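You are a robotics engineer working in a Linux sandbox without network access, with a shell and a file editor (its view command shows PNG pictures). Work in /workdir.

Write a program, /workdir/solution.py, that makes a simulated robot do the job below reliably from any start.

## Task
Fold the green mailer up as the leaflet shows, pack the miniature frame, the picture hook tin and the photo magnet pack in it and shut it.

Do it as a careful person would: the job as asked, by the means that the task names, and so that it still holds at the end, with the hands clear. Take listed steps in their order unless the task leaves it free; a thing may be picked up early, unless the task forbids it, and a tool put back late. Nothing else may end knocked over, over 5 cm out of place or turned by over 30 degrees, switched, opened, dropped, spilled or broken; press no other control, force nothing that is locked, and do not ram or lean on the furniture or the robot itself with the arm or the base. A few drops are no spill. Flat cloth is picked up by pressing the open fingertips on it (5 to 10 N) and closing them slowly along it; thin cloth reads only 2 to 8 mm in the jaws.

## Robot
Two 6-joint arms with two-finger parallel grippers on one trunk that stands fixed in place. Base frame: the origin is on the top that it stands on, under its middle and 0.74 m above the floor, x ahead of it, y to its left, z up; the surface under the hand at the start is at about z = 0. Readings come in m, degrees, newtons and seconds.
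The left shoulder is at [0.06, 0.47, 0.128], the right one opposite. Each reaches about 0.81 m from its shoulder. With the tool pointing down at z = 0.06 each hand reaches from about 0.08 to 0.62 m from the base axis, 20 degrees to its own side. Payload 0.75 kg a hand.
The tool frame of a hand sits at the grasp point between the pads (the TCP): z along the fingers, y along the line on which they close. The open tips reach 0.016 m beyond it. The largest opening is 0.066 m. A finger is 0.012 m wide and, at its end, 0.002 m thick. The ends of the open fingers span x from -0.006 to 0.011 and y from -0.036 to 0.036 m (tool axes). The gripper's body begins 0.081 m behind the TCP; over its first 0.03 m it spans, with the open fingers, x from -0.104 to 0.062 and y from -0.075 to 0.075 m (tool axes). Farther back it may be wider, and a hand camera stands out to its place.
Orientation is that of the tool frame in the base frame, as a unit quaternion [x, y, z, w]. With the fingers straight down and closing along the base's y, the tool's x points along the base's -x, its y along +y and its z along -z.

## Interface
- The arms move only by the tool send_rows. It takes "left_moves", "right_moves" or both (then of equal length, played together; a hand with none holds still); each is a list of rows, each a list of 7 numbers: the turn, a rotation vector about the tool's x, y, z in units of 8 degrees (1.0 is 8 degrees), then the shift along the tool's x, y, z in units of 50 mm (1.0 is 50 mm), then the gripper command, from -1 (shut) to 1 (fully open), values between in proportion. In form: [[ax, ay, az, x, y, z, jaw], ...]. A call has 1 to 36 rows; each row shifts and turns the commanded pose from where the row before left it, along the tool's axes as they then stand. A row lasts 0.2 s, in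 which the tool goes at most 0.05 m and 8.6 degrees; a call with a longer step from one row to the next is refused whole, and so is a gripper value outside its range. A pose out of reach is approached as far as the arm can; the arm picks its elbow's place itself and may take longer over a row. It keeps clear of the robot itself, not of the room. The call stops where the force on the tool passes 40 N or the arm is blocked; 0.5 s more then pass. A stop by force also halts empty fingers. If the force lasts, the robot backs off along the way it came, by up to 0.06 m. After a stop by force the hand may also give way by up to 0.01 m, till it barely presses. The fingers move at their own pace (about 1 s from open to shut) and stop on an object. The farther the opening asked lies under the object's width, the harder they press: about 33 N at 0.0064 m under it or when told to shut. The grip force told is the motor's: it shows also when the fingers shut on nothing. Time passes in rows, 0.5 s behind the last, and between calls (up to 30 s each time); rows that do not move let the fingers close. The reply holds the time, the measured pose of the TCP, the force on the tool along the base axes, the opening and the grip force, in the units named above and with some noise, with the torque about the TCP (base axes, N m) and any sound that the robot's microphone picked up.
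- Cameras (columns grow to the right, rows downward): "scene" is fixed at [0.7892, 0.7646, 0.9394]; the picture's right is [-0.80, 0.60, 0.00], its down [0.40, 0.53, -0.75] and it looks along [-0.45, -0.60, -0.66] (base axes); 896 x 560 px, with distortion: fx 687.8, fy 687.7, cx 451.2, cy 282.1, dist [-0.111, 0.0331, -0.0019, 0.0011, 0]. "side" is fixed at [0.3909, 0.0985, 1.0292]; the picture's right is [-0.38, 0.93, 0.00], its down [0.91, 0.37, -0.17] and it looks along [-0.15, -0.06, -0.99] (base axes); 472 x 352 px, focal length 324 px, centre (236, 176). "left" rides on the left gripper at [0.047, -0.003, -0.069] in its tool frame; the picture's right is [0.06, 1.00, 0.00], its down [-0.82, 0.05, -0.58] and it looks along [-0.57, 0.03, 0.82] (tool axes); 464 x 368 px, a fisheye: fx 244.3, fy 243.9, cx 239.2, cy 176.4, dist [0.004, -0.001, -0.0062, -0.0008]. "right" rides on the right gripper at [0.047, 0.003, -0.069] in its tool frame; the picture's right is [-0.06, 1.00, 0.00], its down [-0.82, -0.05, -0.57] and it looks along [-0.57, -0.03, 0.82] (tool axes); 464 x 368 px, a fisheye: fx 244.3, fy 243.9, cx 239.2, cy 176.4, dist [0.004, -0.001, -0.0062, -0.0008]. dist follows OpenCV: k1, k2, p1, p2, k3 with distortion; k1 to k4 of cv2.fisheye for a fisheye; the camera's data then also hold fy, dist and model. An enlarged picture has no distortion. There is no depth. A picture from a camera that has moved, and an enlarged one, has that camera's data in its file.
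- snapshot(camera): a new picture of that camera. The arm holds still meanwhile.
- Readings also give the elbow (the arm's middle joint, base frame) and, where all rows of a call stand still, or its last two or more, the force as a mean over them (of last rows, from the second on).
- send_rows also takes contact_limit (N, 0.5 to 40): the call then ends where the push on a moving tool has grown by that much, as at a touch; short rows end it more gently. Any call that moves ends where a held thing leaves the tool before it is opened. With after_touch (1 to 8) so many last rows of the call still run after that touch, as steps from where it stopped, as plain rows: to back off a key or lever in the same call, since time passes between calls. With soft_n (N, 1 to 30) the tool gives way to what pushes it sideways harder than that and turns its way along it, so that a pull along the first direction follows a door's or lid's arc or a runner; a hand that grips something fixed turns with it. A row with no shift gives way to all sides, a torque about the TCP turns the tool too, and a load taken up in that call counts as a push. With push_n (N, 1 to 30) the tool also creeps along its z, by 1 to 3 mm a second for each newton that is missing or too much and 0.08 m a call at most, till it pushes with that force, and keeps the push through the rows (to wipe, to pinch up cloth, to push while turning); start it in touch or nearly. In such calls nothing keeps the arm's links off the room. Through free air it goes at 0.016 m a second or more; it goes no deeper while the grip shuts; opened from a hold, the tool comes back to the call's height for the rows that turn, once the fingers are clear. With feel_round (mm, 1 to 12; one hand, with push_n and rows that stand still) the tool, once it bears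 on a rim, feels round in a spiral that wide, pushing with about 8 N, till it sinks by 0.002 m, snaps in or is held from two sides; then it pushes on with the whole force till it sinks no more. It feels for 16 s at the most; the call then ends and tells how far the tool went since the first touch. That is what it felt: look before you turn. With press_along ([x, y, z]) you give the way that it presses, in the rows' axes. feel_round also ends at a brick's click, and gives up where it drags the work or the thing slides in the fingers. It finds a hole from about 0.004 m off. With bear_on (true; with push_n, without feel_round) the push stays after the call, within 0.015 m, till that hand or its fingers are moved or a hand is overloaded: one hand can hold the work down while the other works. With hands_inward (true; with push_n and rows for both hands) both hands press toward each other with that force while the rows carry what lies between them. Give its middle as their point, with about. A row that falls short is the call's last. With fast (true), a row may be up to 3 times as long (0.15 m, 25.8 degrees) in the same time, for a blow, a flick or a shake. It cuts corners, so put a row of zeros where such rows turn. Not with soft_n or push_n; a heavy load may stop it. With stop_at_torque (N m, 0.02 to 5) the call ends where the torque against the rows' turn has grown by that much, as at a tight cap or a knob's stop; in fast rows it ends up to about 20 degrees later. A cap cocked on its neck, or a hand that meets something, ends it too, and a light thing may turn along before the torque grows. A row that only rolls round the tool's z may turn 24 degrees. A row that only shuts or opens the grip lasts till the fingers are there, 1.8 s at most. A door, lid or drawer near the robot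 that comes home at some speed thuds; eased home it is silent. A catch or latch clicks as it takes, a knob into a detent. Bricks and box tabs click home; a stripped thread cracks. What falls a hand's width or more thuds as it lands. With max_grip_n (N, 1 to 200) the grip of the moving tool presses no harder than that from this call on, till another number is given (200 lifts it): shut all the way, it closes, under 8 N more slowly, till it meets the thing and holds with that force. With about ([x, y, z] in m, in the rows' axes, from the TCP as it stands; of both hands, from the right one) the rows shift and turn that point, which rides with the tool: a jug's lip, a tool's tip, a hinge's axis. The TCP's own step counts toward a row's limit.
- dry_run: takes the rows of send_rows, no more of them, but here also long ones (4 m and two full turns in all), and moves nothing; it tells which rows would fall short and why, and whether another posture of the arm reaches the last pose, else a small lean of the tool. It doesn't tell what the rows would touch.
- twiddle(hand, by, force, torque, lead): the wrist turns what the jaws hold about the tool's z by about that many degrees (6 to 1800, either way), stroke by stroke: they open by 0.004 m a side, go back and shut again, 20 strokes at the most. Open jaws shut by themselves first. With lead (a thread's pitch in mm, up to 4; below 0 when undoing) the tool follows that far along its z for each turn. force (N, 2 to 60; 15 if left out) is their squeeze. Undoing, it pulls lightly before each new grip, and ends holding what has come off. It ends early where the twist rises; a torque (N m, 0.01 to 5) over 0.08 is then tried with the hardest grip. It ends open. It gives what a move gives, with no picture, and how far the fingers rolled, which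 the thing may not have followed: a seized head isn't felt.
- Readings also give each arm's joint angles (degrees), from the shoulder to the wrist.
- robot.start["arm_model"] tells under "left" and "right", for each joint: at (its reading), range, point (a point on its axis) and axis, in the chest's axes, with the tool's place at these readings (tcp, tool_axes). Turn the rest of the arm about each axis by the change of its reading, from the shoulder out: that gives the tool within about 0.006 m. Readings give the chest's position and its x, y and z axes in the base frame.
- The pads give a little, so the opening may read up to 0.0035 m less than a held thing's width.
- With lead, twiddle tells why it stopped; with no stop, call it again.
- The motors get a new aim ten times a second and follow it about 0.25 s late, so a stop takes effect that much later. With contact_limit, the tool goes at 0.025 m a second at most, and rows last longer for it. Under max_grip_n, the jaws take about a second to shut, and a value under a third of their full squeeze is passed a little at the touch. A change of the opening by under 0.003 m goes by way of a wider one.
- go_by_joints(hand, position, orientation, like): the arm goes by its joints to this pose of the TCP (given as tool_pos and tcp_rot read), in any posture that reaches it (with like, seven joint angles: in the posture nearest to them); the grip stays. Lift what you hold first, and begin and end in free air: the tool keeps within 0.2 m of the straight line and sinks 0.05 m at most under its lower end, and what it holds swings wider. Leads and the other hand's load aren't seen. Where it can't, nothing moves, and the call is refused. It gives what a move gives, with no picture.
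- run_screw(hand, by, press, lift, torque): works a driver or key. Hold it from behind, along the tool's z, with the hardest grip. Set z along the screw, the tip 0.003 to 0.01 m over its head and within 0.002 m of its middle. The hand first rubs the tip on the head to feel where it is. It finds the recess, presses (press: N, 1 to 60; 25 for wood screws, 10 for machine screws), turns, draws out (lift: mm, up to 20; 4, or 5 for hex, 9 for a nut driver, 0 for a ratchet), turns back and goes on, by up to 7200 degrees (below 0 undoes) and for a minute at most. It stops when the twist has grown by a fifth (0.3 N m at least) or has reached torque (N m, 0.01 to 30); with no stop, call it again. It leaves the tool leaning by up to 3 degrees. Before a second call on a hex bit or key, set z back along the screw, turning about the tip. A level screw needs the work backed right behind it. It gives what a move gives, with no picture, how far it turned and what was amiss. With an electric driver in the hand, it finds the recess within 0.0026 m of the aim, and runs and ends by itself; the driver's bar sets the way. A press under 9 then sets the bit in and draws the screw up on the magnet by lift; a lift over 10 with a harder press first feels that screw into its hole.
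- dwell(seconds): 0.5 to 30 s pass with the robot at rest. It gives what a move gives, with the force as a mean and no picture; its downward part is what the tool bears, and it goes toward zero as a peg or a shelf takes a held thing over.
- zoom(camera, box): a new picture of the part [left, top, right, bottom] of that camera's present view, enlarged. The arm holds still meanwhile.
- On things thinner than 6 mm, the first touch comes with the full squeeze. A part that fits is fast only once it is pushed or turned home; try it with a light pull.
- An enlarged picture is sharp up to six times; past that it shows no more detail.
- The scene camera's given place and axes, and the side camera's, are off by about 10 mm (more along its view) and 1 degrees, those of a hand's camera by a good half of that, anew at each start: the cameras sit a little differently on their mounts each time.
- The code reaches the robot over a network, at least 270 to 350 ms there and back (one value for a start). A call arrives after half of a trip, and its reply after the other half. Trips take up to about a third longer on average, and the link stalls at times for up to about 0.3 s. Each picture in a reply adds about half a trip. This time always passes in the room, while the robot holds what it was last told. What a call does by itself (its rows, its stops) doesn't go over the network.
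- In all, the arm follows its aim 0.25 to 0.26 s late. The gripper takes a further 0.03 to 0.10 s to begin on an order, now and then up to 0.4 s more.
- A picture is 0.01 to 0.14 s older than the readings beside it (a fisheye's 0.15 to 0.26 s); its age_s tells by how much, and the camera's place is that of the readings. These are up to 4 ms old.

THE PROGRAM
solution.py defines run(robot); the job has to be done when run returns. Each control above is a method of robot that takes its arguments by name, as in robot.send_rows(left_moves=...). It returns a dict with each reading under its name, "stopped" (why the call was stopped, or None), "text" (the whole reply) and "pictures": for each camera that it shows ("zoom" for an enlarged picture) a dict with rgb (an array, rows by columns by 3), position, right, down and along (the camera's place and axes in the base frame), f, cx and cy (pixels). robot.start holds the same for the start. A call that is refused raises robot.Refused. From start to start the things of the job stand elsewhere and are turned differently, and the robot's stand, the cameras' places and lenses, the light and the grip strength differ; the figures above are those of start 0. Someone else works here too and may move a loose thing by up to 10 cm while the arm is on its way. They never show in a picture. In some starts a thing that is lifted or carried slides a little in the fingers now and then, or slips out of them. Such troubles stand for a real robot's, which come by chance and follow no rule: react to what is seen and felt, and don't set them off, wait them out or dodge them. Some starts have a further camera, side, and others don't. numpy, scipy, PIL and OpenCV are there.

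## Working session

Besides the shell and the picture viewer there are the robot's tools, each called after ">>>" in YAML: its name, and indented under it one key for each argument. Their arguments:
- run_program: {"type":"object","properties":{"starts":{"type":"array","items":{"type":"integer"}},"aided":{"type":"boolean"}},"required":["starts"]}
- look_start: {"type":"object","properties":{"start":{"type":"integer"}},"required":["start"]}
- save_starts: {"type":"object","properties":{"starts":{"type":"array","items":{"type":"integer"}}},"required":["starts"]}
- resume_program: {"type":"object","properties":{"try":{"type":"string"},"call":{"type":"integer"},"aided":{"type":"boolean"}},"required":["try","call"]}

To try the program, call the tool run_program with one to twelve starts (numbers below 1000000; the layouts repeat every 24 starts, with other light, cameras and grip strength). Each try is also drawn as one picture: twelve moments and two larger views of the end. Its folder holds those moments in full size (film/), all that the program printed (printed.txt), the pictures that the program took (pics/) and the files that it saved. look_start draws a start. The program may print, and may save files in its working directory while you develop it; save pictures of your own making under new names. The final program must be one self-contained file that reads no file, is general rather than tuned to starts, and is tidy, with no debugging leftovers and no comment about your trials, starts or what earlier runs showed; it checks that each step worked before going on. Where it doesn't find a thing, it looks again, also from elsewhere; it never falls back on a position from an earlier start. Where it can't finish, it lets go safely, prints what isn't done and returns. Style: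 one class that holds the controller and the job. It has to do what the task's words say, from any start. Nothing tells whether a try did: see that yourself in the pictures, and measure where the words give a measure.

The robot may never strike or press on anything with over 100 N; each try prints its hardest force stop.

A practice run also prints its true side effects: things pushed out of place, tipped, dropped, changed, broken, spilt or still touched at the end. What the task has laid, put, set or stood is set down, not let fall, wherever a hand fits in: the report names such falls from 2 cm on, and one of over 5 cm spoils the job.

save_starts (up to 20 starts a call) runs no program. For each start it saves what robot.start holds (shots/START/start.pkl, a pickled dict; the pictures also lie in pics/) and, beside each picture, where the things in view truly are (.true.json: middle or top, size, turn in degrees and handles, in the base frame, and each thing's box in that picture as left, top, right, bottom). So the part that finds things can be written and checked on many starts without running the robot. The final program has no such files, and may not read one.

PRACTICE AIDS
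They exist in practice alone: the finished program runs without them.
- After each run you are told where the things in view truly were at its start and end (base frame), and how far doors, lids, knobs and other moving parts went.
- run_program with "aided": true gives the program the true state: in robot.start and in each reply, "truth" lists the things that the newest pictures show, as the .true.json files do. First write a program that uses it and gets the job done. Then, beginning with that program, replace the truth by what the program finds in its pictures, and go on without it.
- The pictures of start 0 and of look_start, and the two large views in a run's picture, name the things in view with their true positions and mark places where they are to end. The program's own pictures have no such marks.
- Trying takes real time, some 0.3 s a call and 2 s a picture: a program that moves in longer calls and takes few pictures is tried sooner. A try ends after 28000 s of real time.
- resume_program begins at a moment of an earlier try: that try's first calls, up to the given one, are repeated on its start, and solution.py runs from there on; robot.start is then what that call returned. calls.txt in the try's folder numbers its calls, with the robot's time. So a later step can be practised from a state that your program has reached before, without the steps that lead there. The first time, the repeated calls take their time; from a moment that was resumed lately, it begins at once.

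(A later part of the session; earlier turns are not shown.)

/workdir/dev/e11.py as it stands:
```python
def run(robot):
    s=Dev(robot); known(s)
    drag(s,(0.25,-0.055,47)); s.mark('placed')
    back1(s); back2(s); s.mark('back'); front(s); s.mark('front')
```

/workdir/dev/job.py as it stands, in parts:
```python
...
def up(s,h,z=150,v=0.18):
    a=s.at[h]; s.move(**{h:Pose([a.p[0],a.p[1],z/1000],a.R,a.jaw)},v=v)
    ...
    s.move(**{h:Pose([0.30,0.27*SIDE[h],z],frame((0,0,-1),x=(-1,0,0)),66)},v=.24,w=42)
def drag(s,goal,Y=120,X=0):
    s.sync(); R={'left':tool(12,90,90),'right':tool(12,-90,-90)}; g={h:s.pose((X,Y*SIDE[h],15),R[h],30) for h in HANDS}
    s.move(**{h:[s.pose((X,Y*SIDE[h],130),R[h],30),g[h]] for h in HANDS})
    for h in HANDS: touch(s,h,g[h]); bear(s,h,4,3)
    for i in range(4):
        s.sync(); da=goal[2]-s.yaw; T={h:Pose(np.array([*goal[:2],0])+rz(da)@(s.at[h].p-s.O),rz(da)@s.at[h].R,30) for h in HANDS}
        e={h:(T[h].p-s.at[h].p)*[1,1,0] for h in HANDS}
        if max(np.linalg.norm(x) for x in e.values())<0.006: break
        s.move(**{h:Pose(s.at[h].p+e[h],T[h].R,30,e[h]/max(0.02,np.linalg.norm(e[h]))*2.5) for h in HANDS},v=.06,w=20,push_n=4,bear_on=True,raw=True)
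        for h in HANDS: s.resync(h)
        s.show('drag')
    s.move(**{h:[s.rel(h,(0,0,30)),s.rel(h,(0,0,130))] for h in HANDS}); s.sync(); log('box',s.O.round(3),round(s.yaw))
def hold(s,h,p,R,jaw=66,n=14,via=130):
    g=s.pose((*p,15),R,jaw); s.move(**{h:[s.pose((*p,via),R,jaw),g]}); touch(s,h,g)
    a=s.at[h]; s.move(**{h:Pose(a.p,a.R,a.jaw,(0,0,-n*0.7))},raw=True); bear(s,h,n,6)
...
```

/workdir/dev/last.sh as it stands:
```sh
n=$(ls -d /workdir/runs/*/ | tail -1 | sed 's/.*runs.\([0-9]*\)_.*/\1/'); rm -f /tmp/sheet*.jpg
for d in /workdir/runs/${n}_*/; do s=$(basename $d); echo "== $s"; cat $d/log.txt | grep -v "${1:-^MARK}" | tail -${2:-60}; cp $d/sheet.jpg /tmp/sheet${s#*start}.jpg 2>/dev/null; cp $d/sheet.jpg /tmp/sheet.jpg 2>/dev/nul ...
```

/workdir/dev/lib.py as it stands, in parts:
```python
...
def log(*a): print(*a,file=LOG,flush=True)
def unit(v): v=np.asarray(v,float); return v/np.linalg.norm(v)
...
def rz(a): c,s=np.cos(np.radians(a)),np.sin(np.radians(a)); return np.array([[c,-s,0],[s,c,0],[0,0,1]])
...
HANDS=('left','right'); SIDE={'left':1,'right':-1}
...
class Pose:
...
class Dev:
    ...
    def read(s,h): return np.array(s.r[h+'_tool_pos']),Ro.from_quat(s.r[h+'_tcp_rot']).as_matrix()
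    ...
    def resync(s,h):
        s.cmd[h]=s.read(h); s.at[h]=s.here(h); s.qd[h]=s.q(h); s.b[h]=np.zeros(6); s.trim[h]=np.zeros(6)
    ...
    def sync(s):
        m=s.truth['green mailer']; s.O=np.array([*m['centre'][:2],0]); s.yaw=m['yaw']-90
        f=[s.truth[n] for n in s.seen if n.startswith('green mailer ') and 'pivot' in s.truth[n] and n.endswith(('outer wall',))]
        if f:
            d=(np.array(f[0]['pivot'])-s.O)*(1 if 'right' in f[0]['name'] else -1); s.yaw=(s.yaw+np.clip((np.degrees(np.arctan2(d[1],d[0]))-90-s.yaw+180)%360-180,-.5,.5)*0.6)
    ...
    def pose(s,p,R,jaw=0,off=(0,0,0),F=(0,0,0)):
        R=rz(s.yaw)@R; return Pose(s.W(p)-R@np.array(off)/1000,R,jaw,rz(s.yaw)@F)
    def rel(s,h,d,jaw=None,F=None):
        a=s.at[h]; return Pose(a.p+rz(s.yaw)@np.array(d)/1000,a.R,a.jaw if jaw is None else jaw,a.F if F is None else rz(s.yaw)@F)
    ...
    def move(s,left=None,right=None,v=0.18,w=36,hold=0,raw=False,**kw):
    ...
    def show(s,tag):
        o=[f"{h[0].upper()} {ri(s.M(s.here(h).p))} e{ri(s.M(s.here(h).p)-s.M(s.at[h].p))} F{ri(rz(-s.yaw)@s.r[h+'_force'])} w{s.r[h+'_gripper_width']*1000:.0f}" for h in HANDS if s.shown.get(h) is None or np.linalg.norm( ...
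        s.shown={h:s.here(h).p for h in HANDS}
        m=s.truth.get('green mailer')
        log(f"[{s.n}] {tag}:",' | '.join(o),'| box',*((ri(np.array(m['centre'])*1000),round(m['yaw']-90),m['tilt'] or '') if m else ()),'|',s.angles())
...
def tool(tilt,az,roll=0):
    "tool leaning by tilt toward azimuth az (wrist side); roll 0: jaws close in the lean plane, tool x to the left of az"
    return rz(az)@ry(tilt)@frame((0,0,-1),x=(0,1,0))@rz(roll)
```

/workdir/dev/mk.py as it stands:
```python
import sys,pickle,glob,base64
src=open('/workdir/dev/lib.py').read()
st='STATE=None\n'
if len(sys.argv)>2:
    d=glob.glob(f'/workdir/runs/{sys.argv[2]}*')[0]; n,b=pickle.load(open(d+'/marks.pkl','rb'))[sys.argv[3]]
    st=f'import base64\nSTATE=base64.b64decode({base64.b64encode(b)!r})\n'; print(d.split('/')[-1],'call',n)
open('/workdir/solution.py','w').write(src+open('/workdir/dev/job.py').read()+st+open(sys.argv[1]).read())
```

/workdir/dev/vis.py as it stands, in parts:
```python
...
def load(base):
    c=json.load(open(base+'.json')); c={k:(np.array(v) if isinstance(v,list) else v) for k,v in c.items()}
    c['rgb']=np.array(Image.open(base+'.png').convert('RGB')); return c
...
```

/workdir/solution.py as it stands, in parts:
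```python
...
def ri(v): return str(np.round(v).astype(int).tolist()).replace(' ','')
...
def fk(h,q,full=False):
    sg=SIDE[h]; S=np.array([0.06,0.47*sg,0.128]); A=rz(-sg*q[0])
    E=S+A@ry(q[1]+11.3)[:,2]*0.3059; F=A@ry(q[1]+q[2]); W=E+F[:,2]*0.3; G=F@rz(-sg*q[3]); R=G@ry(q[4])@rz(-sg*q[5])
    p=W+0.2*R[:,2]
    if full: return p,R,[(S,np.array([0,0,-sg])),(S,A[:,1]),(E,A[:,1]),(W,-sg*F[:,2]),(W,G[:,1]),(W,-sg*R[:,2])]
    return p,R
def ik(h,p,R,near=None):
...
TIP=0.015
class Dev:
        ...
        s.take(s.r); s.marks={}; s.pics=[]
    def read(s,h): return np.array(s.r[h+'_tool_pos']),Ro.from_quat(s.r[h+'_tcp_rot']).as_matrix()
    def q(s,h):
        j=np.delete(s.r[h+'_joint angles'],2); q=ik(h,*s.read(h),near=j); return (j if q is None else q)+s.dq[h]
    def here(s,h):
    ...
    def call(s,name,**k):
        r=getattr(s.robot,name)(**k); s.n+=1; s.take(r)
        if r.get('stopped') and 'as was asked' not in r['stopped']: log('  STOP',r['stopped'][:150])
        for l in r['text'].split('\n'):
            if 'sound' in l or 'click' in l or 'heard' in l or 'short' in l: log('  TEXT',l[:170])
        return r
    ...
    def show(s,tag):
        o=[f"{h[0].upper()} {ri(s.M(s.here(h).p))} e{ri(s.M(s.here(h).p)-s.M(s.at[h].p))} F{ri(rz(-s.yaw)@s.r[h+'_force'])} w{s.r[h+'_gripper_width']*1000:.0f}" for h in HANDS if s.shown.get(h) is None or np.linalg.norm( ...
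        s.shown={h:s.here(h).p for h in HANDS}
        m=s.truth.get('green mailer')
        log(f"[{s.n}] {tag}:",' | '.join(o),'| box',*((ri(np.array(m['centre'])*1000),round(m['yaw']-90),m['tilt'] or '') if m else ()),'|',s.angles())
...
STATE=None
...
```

>>> run_program:
  starts: [2]
  aided: true

```text
start 2: the program crashed; ended at 18 s after 8 calls; force stops 0; side effects: gift mailer right side is still touched; picture: runs/032_start2/film.png
truly, at the start (base frame, m): green mailer middle [0.241, -0.077, 0.002], turned 94.0 degrees; miniature frame middle [0.311, 0.467, 0.013], turned -179.0 degrees; green mailer inside top [0.237, -0.077, 0.003], turned 94.0 degrees; picture hook tin middle [0.312, 0.382, 0.013], turned -179.0 degrees; photo magnet pack middle [0.313, 0.297, 0.013], turned -179.0 degrees; green mailer left inner wall middle [0.257, -0.282, 0.002], turned to 0.0 degrees (shut 90.0, open 0.0); gift tray middle [0.312, 0.382, 0.006], turned -179.0 degrees; green mailer left wall top middle [0.254, -0.244, 0.002], turned to 0.0 degrees (shut 90.0, open 0.0); green mailer left front ear middle [0.34, -0.185, 0.002], turned to -0.0 degrees (shut 90.0, open 0.0); green mailer left outer wall middle [0.251, -0.206, 0.002], turned to -0.0 degrees (shut 90.0, open 0.0); green mailer left back ear middle [0.159, -0.199, 0.002], turned to 0.0 degrees (shut 90.0, open 0.0)
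truly, at the end (base frame, m): green mailer middle [0.227, -0.077, 0.002], turned 127.0 degrees; miniature frame middle [0.311, 0.467, 0.013], turned -179.0 degrees; green mailer inside top [0.224, -0.079, 0.003], turned 127.0 degrees; picture hook tin middle [0.312, 0.382, 0.013], turned -179.0 degrees; photo magnet pack middle [0.313, 0.297, 0.013], turned -179.0 degrees; green mailer right outer wall middle [0.15, 0.027, 0.002], turned to -0.0 degrees (shut 90.0, open 0.0); green mailer right wall top middle [0.127, 0.058, 0.002], turned to 0.3 degrees (shut 90.0, open 0.0); green mailer right back ear middle [0.086, -0.038, 0.002], turned to 0.1 degrees (shut 90.0, open 0.0); green mailer right inner wall middle [0.104, 0.089, 0.002], turned to -0.0 degrees (shut 90.0, open 0.0); green mailer front wall middle [0.301, -0.022, 0.002], turned to 0.0 degrees (shut 90.0, open 0.0); green mailer right front ear middle [0.231, 0.07, 0.002], turned to 0.1 degrees (shut 90.0, open 0.0); green mailer left front ear middle [0.368, -0.115, 0.002], turned to 0.1 degrees (shut 90.0, open 0.0); green mailer back wall middle [0.153, -0.131, 0.002], turned to 0.0 degrees (shut 90.0, open 0.0); green mailer right lid wing middle [0.016, -0.098, 0.002], turned to 0.0 degrees (shut 90.0, open 0.0); green mailer lid middle [0.08, -0.185, 0.002], turned to 0.0 degrees (shut 90.0, open 0.0); green mailer left outer wall middle [0.304, -0.18, 0.002], turned to -0.0 degrees (shut 90.0, open 0.0)
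truly, parts that move: green mailer left inner wall turns from 90 (shut) to 0 (open) degrees: 0 at the start, 0 to 0 on the way, -0 at the end; green mailer left wall top turns from 90 (shut) to 0 (open) degrees: 0 at the start, 0 to 0.3 on the way, 0.3 at the end; green mailer left front ear turns from 90 (shut) to 0 (open) degrees: -0 at the start, -0 to 0.1 on the way, 0.1 at the end; green mailer left outer wall turns from 90 (shut) to 0 (open) degrees: -0 at the start, -0 to -0 on the way, -0 at the end; green mailer left back ear turns from 90 (shut) to 0 (open) degrees: 0 at the start, 0 to 0 on the way, 0 at the end; green mailer right outer wall turns from 90 (shut) to 0 (open) degrees: -0 at the start, -0 to -0 on the way, -0 at the end; green mailer right wall top turns from 90 (shut) to 0 (open) degrees: 0 at the start, 0 to 0.3 on the way, 0.3 at the end; green mailer right inner wall turns from 90 (shut) to 0 (open) degrees: 0 at the start, 0 to 0 on the way, -0 at the end
Traceback (most recent call last):
  File "solution.py", line 261, in run
    drag(s,(0.25,-0.055,47)); s.mark('placed')
    ~~~~^^^^^^^^^^^^^^^^^^^^
  File "solution.py", line 201, in drag
    s.move(**{h:Pose(s.at[h].p+e[h],T[h].R,30,e[h]/max(0.02,np.linalg.norm(e[h]))*2.5) for h in HANDS},v=.06,w=20,push_n=4,bear_on=True,raw=True)
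    ~~~~~~^^^^^^^^^^^^^^^^^^^^^^^^^^^^^^^^^^^^^^^^^^^^^^^^^^^^^^^^^^^^^^^^^^^^^^^^^^^^^^^^^^^^^^^^^^^^^^^^^^^^^^^^^^^^^^^^^^^^^^^^^^^^^^^^^^^^^^^
  File "solution.py", line 104, in move
    aims={h:s.aim(h,Pose(A[h].p+t*(g.p-A[h].p),A[h].R@Ro.from_rotvec(t*turn[h]).as_matrix(),g.jaw,A[h].F+t*(g.F-A[h].F))) for h,g in goal.items()}
            ~~~~~^^^^^^^^^^^^^^^^^^^^^^^^^^^^^^^^^^^^^^^^^^^^^^^^^^^^^^^^^^^^^^^^^^^^^^^^^^^^^^^^^^^^^^^^^^^^^^^^^^^^^^^^
  File "solution.py", line 90, in aim
    if q is None or (q<LO).any() or (q>HI).any(): raise RuntimeError(f'{h} cannot reach {s.M(g.p).round()} {q}')
                                                  ^^^^^^^^^^^^^^^^^^^^^^^^^^^^^^^^^^^^^^^^^^^^^^^^^^^^^^^^^^^^^^
RuntimeError: right cannot reach [194. -15.   5.] None
```

```bash
cd /workdir; bash dev/last.sh
```

```text
== 032_start2
[6] drag: L [-78,105,8] e[0,0,0] F[3,6,7] w30 | R [89,-58,4] e[0,0,0] F[-9,-6,5] w30 | box [225,-77,2] 26  | 
[7] drag: L [-40,114,9] e[0,0,0] F[5,7,7] w30 | R [143,-48,5] e[0,0,0] F[-12,-5,4] w30 | box [225,-75,2] 36  | 
[8] drag: L [-20,113,9] e[0,0,0] F[3,9,7] w30 | R [178,-30,5] e[0,0,0] F[-16,-5,0] w30 | box [227,-76,2] 37  | 
```

```bash
cd /workdir; python3 - <<'E'
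s=open('dev/job.py').read()
a=s.index('def drag'); b=s.index('def hold')
s=s[:a]+'''def slide(s,h,path,n=11):
    "drag the pressed finger through world points"
    a=s.at[h]; P=[a.p]+[np.array([*p[:2],a.p[2]]) for p in path]
    s.move(**{h:[Pose(q,a.R,a.jaw,unit(q-p)*3) for p,q in zip(P,P[1:])]},v=.07,push_n=n,bear_on=True,raw=True,press_along=(s.cmd[h][1].T@[0,0,-1]).tolist()); s.resync(h); s.show('slide')
def wtool(s,*a): return rz(-s.yaw)@tool(*a)
def shift(s,h,goal):
    for i in range(3):
        s.sync(); d=np.array([*goal,0])-s.O
        if np.linalg.norm(d)<0.008: break
        slide(s,h,[s.at[h].p+d])
def drag(s,goal,pin=(25,70),mov=(-90,-65)):
    s.sync(); s.move(right=s.pose((*mov,130),wtool(s,10,-120,-90),0),left=s.pose((*pin,130),wtool(s,18,100,90),0))
    hold(s,'right',mov,wtool(s,10,-120,-90),0,10,30); hold(s,'left',pin,wtool(s,18,100,90),0,5,30)
    for i in range(3):
        s.sync(); da=goal[2]-s.yaw; c=s.at['left'].p
        if abs(da)<3: break
        slide(s,'right',[c+rz(a)@(s.at['right'].p-c) for a in np.linspace(0,da,int(abs(da)/12)+2)[1:]])
    up(s,'left',40); shift(s,'right',goal[:2])
    s.move(**{h:[s.rel(h,(0,0,30)),s.rel(h,(0,0,130))] for h in HANDS}); s.sync(); log('box',s.O.round(3),round(s.yaw))
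'''+s[b:]
open('dev/job.py','w').write(s)
E
python3 dev/mk.py dev/e11.py
```

```text
(no output)
```

>>> run_program:
  starts: [2]
  aided: true

```text
start 2: the program crashed; ended at 0 s after 0 calls; force stops 0; side effects: none; picture: runs/033_start2/film.png
truly, at the start (base frame, m): green mailer middle [0.241, -0.077, 0.002], turned 94.0 degrees; miniature frame middle [0.311, 0.467, 0.013], turned -179.0 degrees; green mailer inside top [0.237, -0.077, 0.003], turned 94.0 degrees; picture hook tin middle [0.312, 0.382, 0.013], turned -179.0 degrees; photo magnet pack middle [0.313, 0.297, 0.013], turned -179.0 degrees; green mailer left inner wall middle [0.257, -0.282, 0.002], turned to 0.0 degrees (shut 90.0, open 0.0); gift tray middle [0.312, 0.382, 0.006], turned -179.0 degrees; green mailer left wall top middle [0.254, -0.244, 0.002], turned to 0.0 degrees (shut 90.0, open 0.0); green mailer left front ear middle [0.34, -0.185, 0.002], turned to -0.0 degrees (shut 90.0, open 0.0); green mailer left outer wall middle [0.251, -0.206, 0.002], turned to -0.0 degrees (shut 90.0, open 0.0); green mailer left back ear middle [0.159, -0.199, 0.002], turned to 0.0 degrees (shut 90.0, open 0.0)
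truly, at the end (base frame, m): green mailer middle [0.241, -0.077, 0.002], turned 94.0 degrees; miniature frame middle [0.311, 0.467, 0.013], turned -179.0 degrees; green mailer inside top [0.237, -0.077, 0.003], turned 94.0 degrees; picture hook tin middle [0.312, 0.382, 0.013], turned -179.0 degrees; photo magnet pack middle [0.313, 0.297, 0.013], turned -179.0 degrees; green mailer left inner wall middle [0.257, -0.282, 0.002], turned to 0.0 degrees (shut 90.0, open 0.0); gift tray middle [0.312, 0.382, 0.006], turned -179.0 degrees; green mailer left wall top middle [0.254, -0.244, 0.002], turned to 0.0 degrees (shut 90.0, open 0.0); green mailer left front ear middle [0.34, -0.185, 0.002], turned to -0.0 degrees (shut 90.0, open 0.0); green mailer left outer wall middle [0.251, -0.206, 0.002], turned to -0.0 degrees (shut 90.0, open 0.0); green mailer left back ear middle [0.159, -0.199, 0.002], turned to 0.0 degrees (shut 90.0, open 0.0)
truly, parts that move: green mailer left inner wall turns from 90 (shut) to 0 (open) degrees: 0 at the start, 0 to 0 on the way, 0 at the end; green mailer left wall top turns from 90 (shut) to 0 (open) degrees: 0 at the start, 0 to 0 on the way, 0 at the end; green mailer left front ear turns from 90 (shut) to 0 (open) degrees: -0 at the start, -0 to -0 on the way, -0 at the end; green mailer left outer wall turns from 90 (shut) to 0 (open) degrees: -0 at the start, -0 to -0 on the way, -0 at the end; green mailer left back ear turns from 90 (shut) to 0 (open) degrees: 0 at the start, 0 to 0 on the way, 0 at the end
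Traceback (most recent call last):
  File "solution.py", line 268, in run
    drag(s,(0.25,-0.055,47)); s.mark('placed')
    ~~~~^^^^^^^^^^^^^^^^^^^^
  File "solution.py", line 204, in drag
    s.sync(); s.move(right=s.pose((*mov,130),wtool(s,10,-120,-90),0),left=s.pose((*pin,130),wtool(s,18,100,90),0))
              ~~~~~~^^^^^^^^^^^^^^^^^^^^^^^^^^^^^^^^^^^^^^^^^^^^^^^^^^^^^^^^^^^^^^^^^^^^^^^^^^^^^^^^^^^^^^^^^^^^^^
  File "solution.py", line 104, in move
    aims={h:s.aim(h,Pose(A[h].p+t*(g.p-A[h].p),A[h].R@Ro.from_rotvec(t*turn[h]).as_matrix(),g.jaw,A[h].F+t*(g.F-A[h].F))) for h,g in goal.items()}
            ~~~~~^^^^^^^^^^^^^^^^^^^^^^^^^^^^^^^^^^^^^^^^^^^^^^^^^^^^^^^^^^^^^^^^^^^^^^^^^^^^^^^^^^^^^^^^^^^^^^^^^^^^^^^^
  File "solution.py", line 90, in aim
    if q is None or (q<LO).any() or (q>HI).any(): raise RuntimeError(f'{h} cannot reach {s.M(g.p).round()} {q}')
                                                  ^^^^^^^^^^^^^^^^^^^^^^^^^^^^^^^^^^^^^^^^^^^^^^^^^^^^^^^^^^^^^^
RuntimeError: right cannot reach [-77. -85. 133.] [ 70.79128101 -11.36919667 118.52900431  -1.29586396  63.26690696
 184.17481305]
```

```bash
cd /workdir; bash dev/last.sh
```

```text
== 033_start2
```

```bash
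cd /workdir; sed -i 's/wtool(s,10,-120,-90)/wtool(s,10,-120,90)/g' dev/job.py
cat > dev/mock.py <<'E'
"offline run of solution.py on ideal arms: reports reach, limit and singularity trouble"
import os,sys,pickle,json; os.chdir('/tmp')
exec(open('/workdir/solution.py').read())
class Mock:
    def __init__(m,st):
        m.start=pickle.load(open(f'/workdir/shots/{st}/start.pkl','rb')); m.tr=json.load(open(f'/workdir/shots/{st}/pics/000_scene.true.json'))['things']; m.start['truth']=m.tr
        m.q={h:np.delete(m.start[h+'_joint angles'],2) for h in HANDS}; m.P={h:fk(h,m.q[h]) for h in HANDS}; m.n=0; m.t=0
    def reply(m,stop=None):
        r={'time':m.t,'stopped':stop,'text':'','truth':m.tr}; m.n+=1; m.t+=1
        for h in HANDS: r.update({h+'_tool_pos':m.P[h][0],h+'_tcp_rot':Ro.from_matrix(m.P[h][1]).as_quat(),h+'_joint angles':np.insert(m.q[h],2,0),h+'_force':np.zeros(3),h+'_gripper_width':0.003})
        return r
    def send_rows(m,left_moves=None,right_moves=None,contact_limit=None,**k):
        stop=None
        for h,rows in(('left',left_moves),('right',right_moves)):
            W=set()
            for r in rows or[]:
                p,R=m.P[h]; p=p+R@np.array(r[3:6])*.05; R=R@Ro.from_rotvec(np.radians(r[:3])*8).as_matrix(); m.P[h]=(p,R); q=ik(h,p,R,m.q[h]); m.t+=0.2/(1+bool(left_moves and right_moves))
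                if q is None: W.add('unreach'); continue
                rr=np.hypot(*(p-.2*R[:,2]-[.06,.47*SIDE[h],0])[:2])
                if rr<.18 or rr>.56: W.add(f'r{rr:.2f}')
                if abs(q[4])<14: W.add('singular')
                if min((q-LO).min(),(HI-q).min())<5: W.add(f'limit{np.argmin(np.minimum(q-LO,HI-q))+1}')
                m.q[h]=q
                if contact_limit and (p+R[:,2]*TIP)[2]-abs(R[2,1])*(r[6]+1)*.0165<.003: stop='as was asked'; break
            if W:
                import traceback; print(m.n,h,sorted(W),[f'{f.name}:{f.lineno}' for f in traceback.extract_stack()[2:-3]],ri(m.q[h]))
        return m.reply(stop)
    def go_by_joints(m,hand,position,orientation,like):
        m.P[hand]=(np.array(position),Ro.from_quat(orientation).as_matrix()); m.q[hand]=ik(hand,*m.P[hand],np.delete(like,2)); return m.reply()
    def dwell(m,seconds): return m.reply()
M=Mock(2); Dev.look=lambda *a,**k:None; ang=lambda s,n:45
def _sync(s):
    m=[t for t in M.tr if t['name']=='green mailer'][0]; s.O=np.array([*m['centre'][:2],0]); s.yaw=m['yaw']-90
def setbox(g):
    m=[t for t in M.tr if t['name']=='green mailer'][0]; m['centre']=[g[0],g[1],0.002]; m['yaw']=g[2]+90
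Dev.sync=_sync; MOCK=setbox
if STATE:
    d=pickle.loads(STATE); setbox([*d['O'][:2],d['yaw']])
    for h in HANDS: M.q[h]=d['qd'][h]-d['dq'][h]; M.P[h]=d['cmd'][h]
    M.start=M.reply()
try: run(M); print('mock ok',M.n,'calls',round(M.t),'s')
except Exception as e:
    import traceback; print('MOCK FAIL',repr(e)[:200],[f'{f.name}:{f.lineno}' for f in traceback.extract_tb(e.__traceback__)[1:]])
E
python3 - <<'E'
s=open('dev/job.py').read()
s="MOCK=None\n"+s
s=s.replace("""[1:]])
    up(s,'left',40); shift(s,'right',goal[:2])
""","""[1:]])
        if MOCK: MOCK([*(c+rz(da)@(s.O-c))[:2],goal[2]])
    up(s,'left',40); shift(s,'right',goal[:2])
""").replace("        slide(s,h,[s.at[h].p+d])\n","        slide(s,h,[s.at[h].p+d])\n        if MOCK: MOCK([*goal,s.yaw])\n")
open('dev/job.py','w').write(s)
E
echo "os=__import__('os'); os.system('python3 /workdir/dev/mock.py')" >> dev/mk.py; python3 dev/mk.py dev/e11.py
```

```text
41 right ['limit5'] ['front:256'] [16,22,77,-141,-102,-31]
mock ok 61 calls 121 s
```

```bash
cd /workdir; ls dev; wc -l dev/*.py solution.py
```

```text
chk.py
e1.py
e10.py
e11.py
e12.py
e2.py
e3.py
e4.py
e5.py
e6.py
e7.py
e8.py
e9.py
fric.py
fric2.py
job.py
kin.py
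last.sh
lib.py
lib0.py
mk.py
mock.py
plan.py
pnp.pkl
pnp.py
stiff.py
top.py
vis.py
   26 dev/chk.py
   17 dev/e1.py
   17 dev/e10.py
    4 dev/e11.py
   26 dev/e12.py
   16 dev/e2.py
   18 dev/e3.py
   14 dev/e4.py
   25 dev/e5.py
   16 dev/e6.py
   19 dev/e7.py
   28 dev/e8.py
   27 dev/e9.py
   29 dev/fric.py
   19 dev/fric2.py
   87 dev/job.py
   32 dev/kin.py
  180 dev/lib.py
  116 dev/lib0.py
    8 dev/mk.py
   43 dev/mock.py
   46 dev/plan.py
   66 dev/pnp.py
   20 dev/stiff.py
   12 dev/top.py
   24 dev/vis.py
  272 solution.py
 1207 total
```

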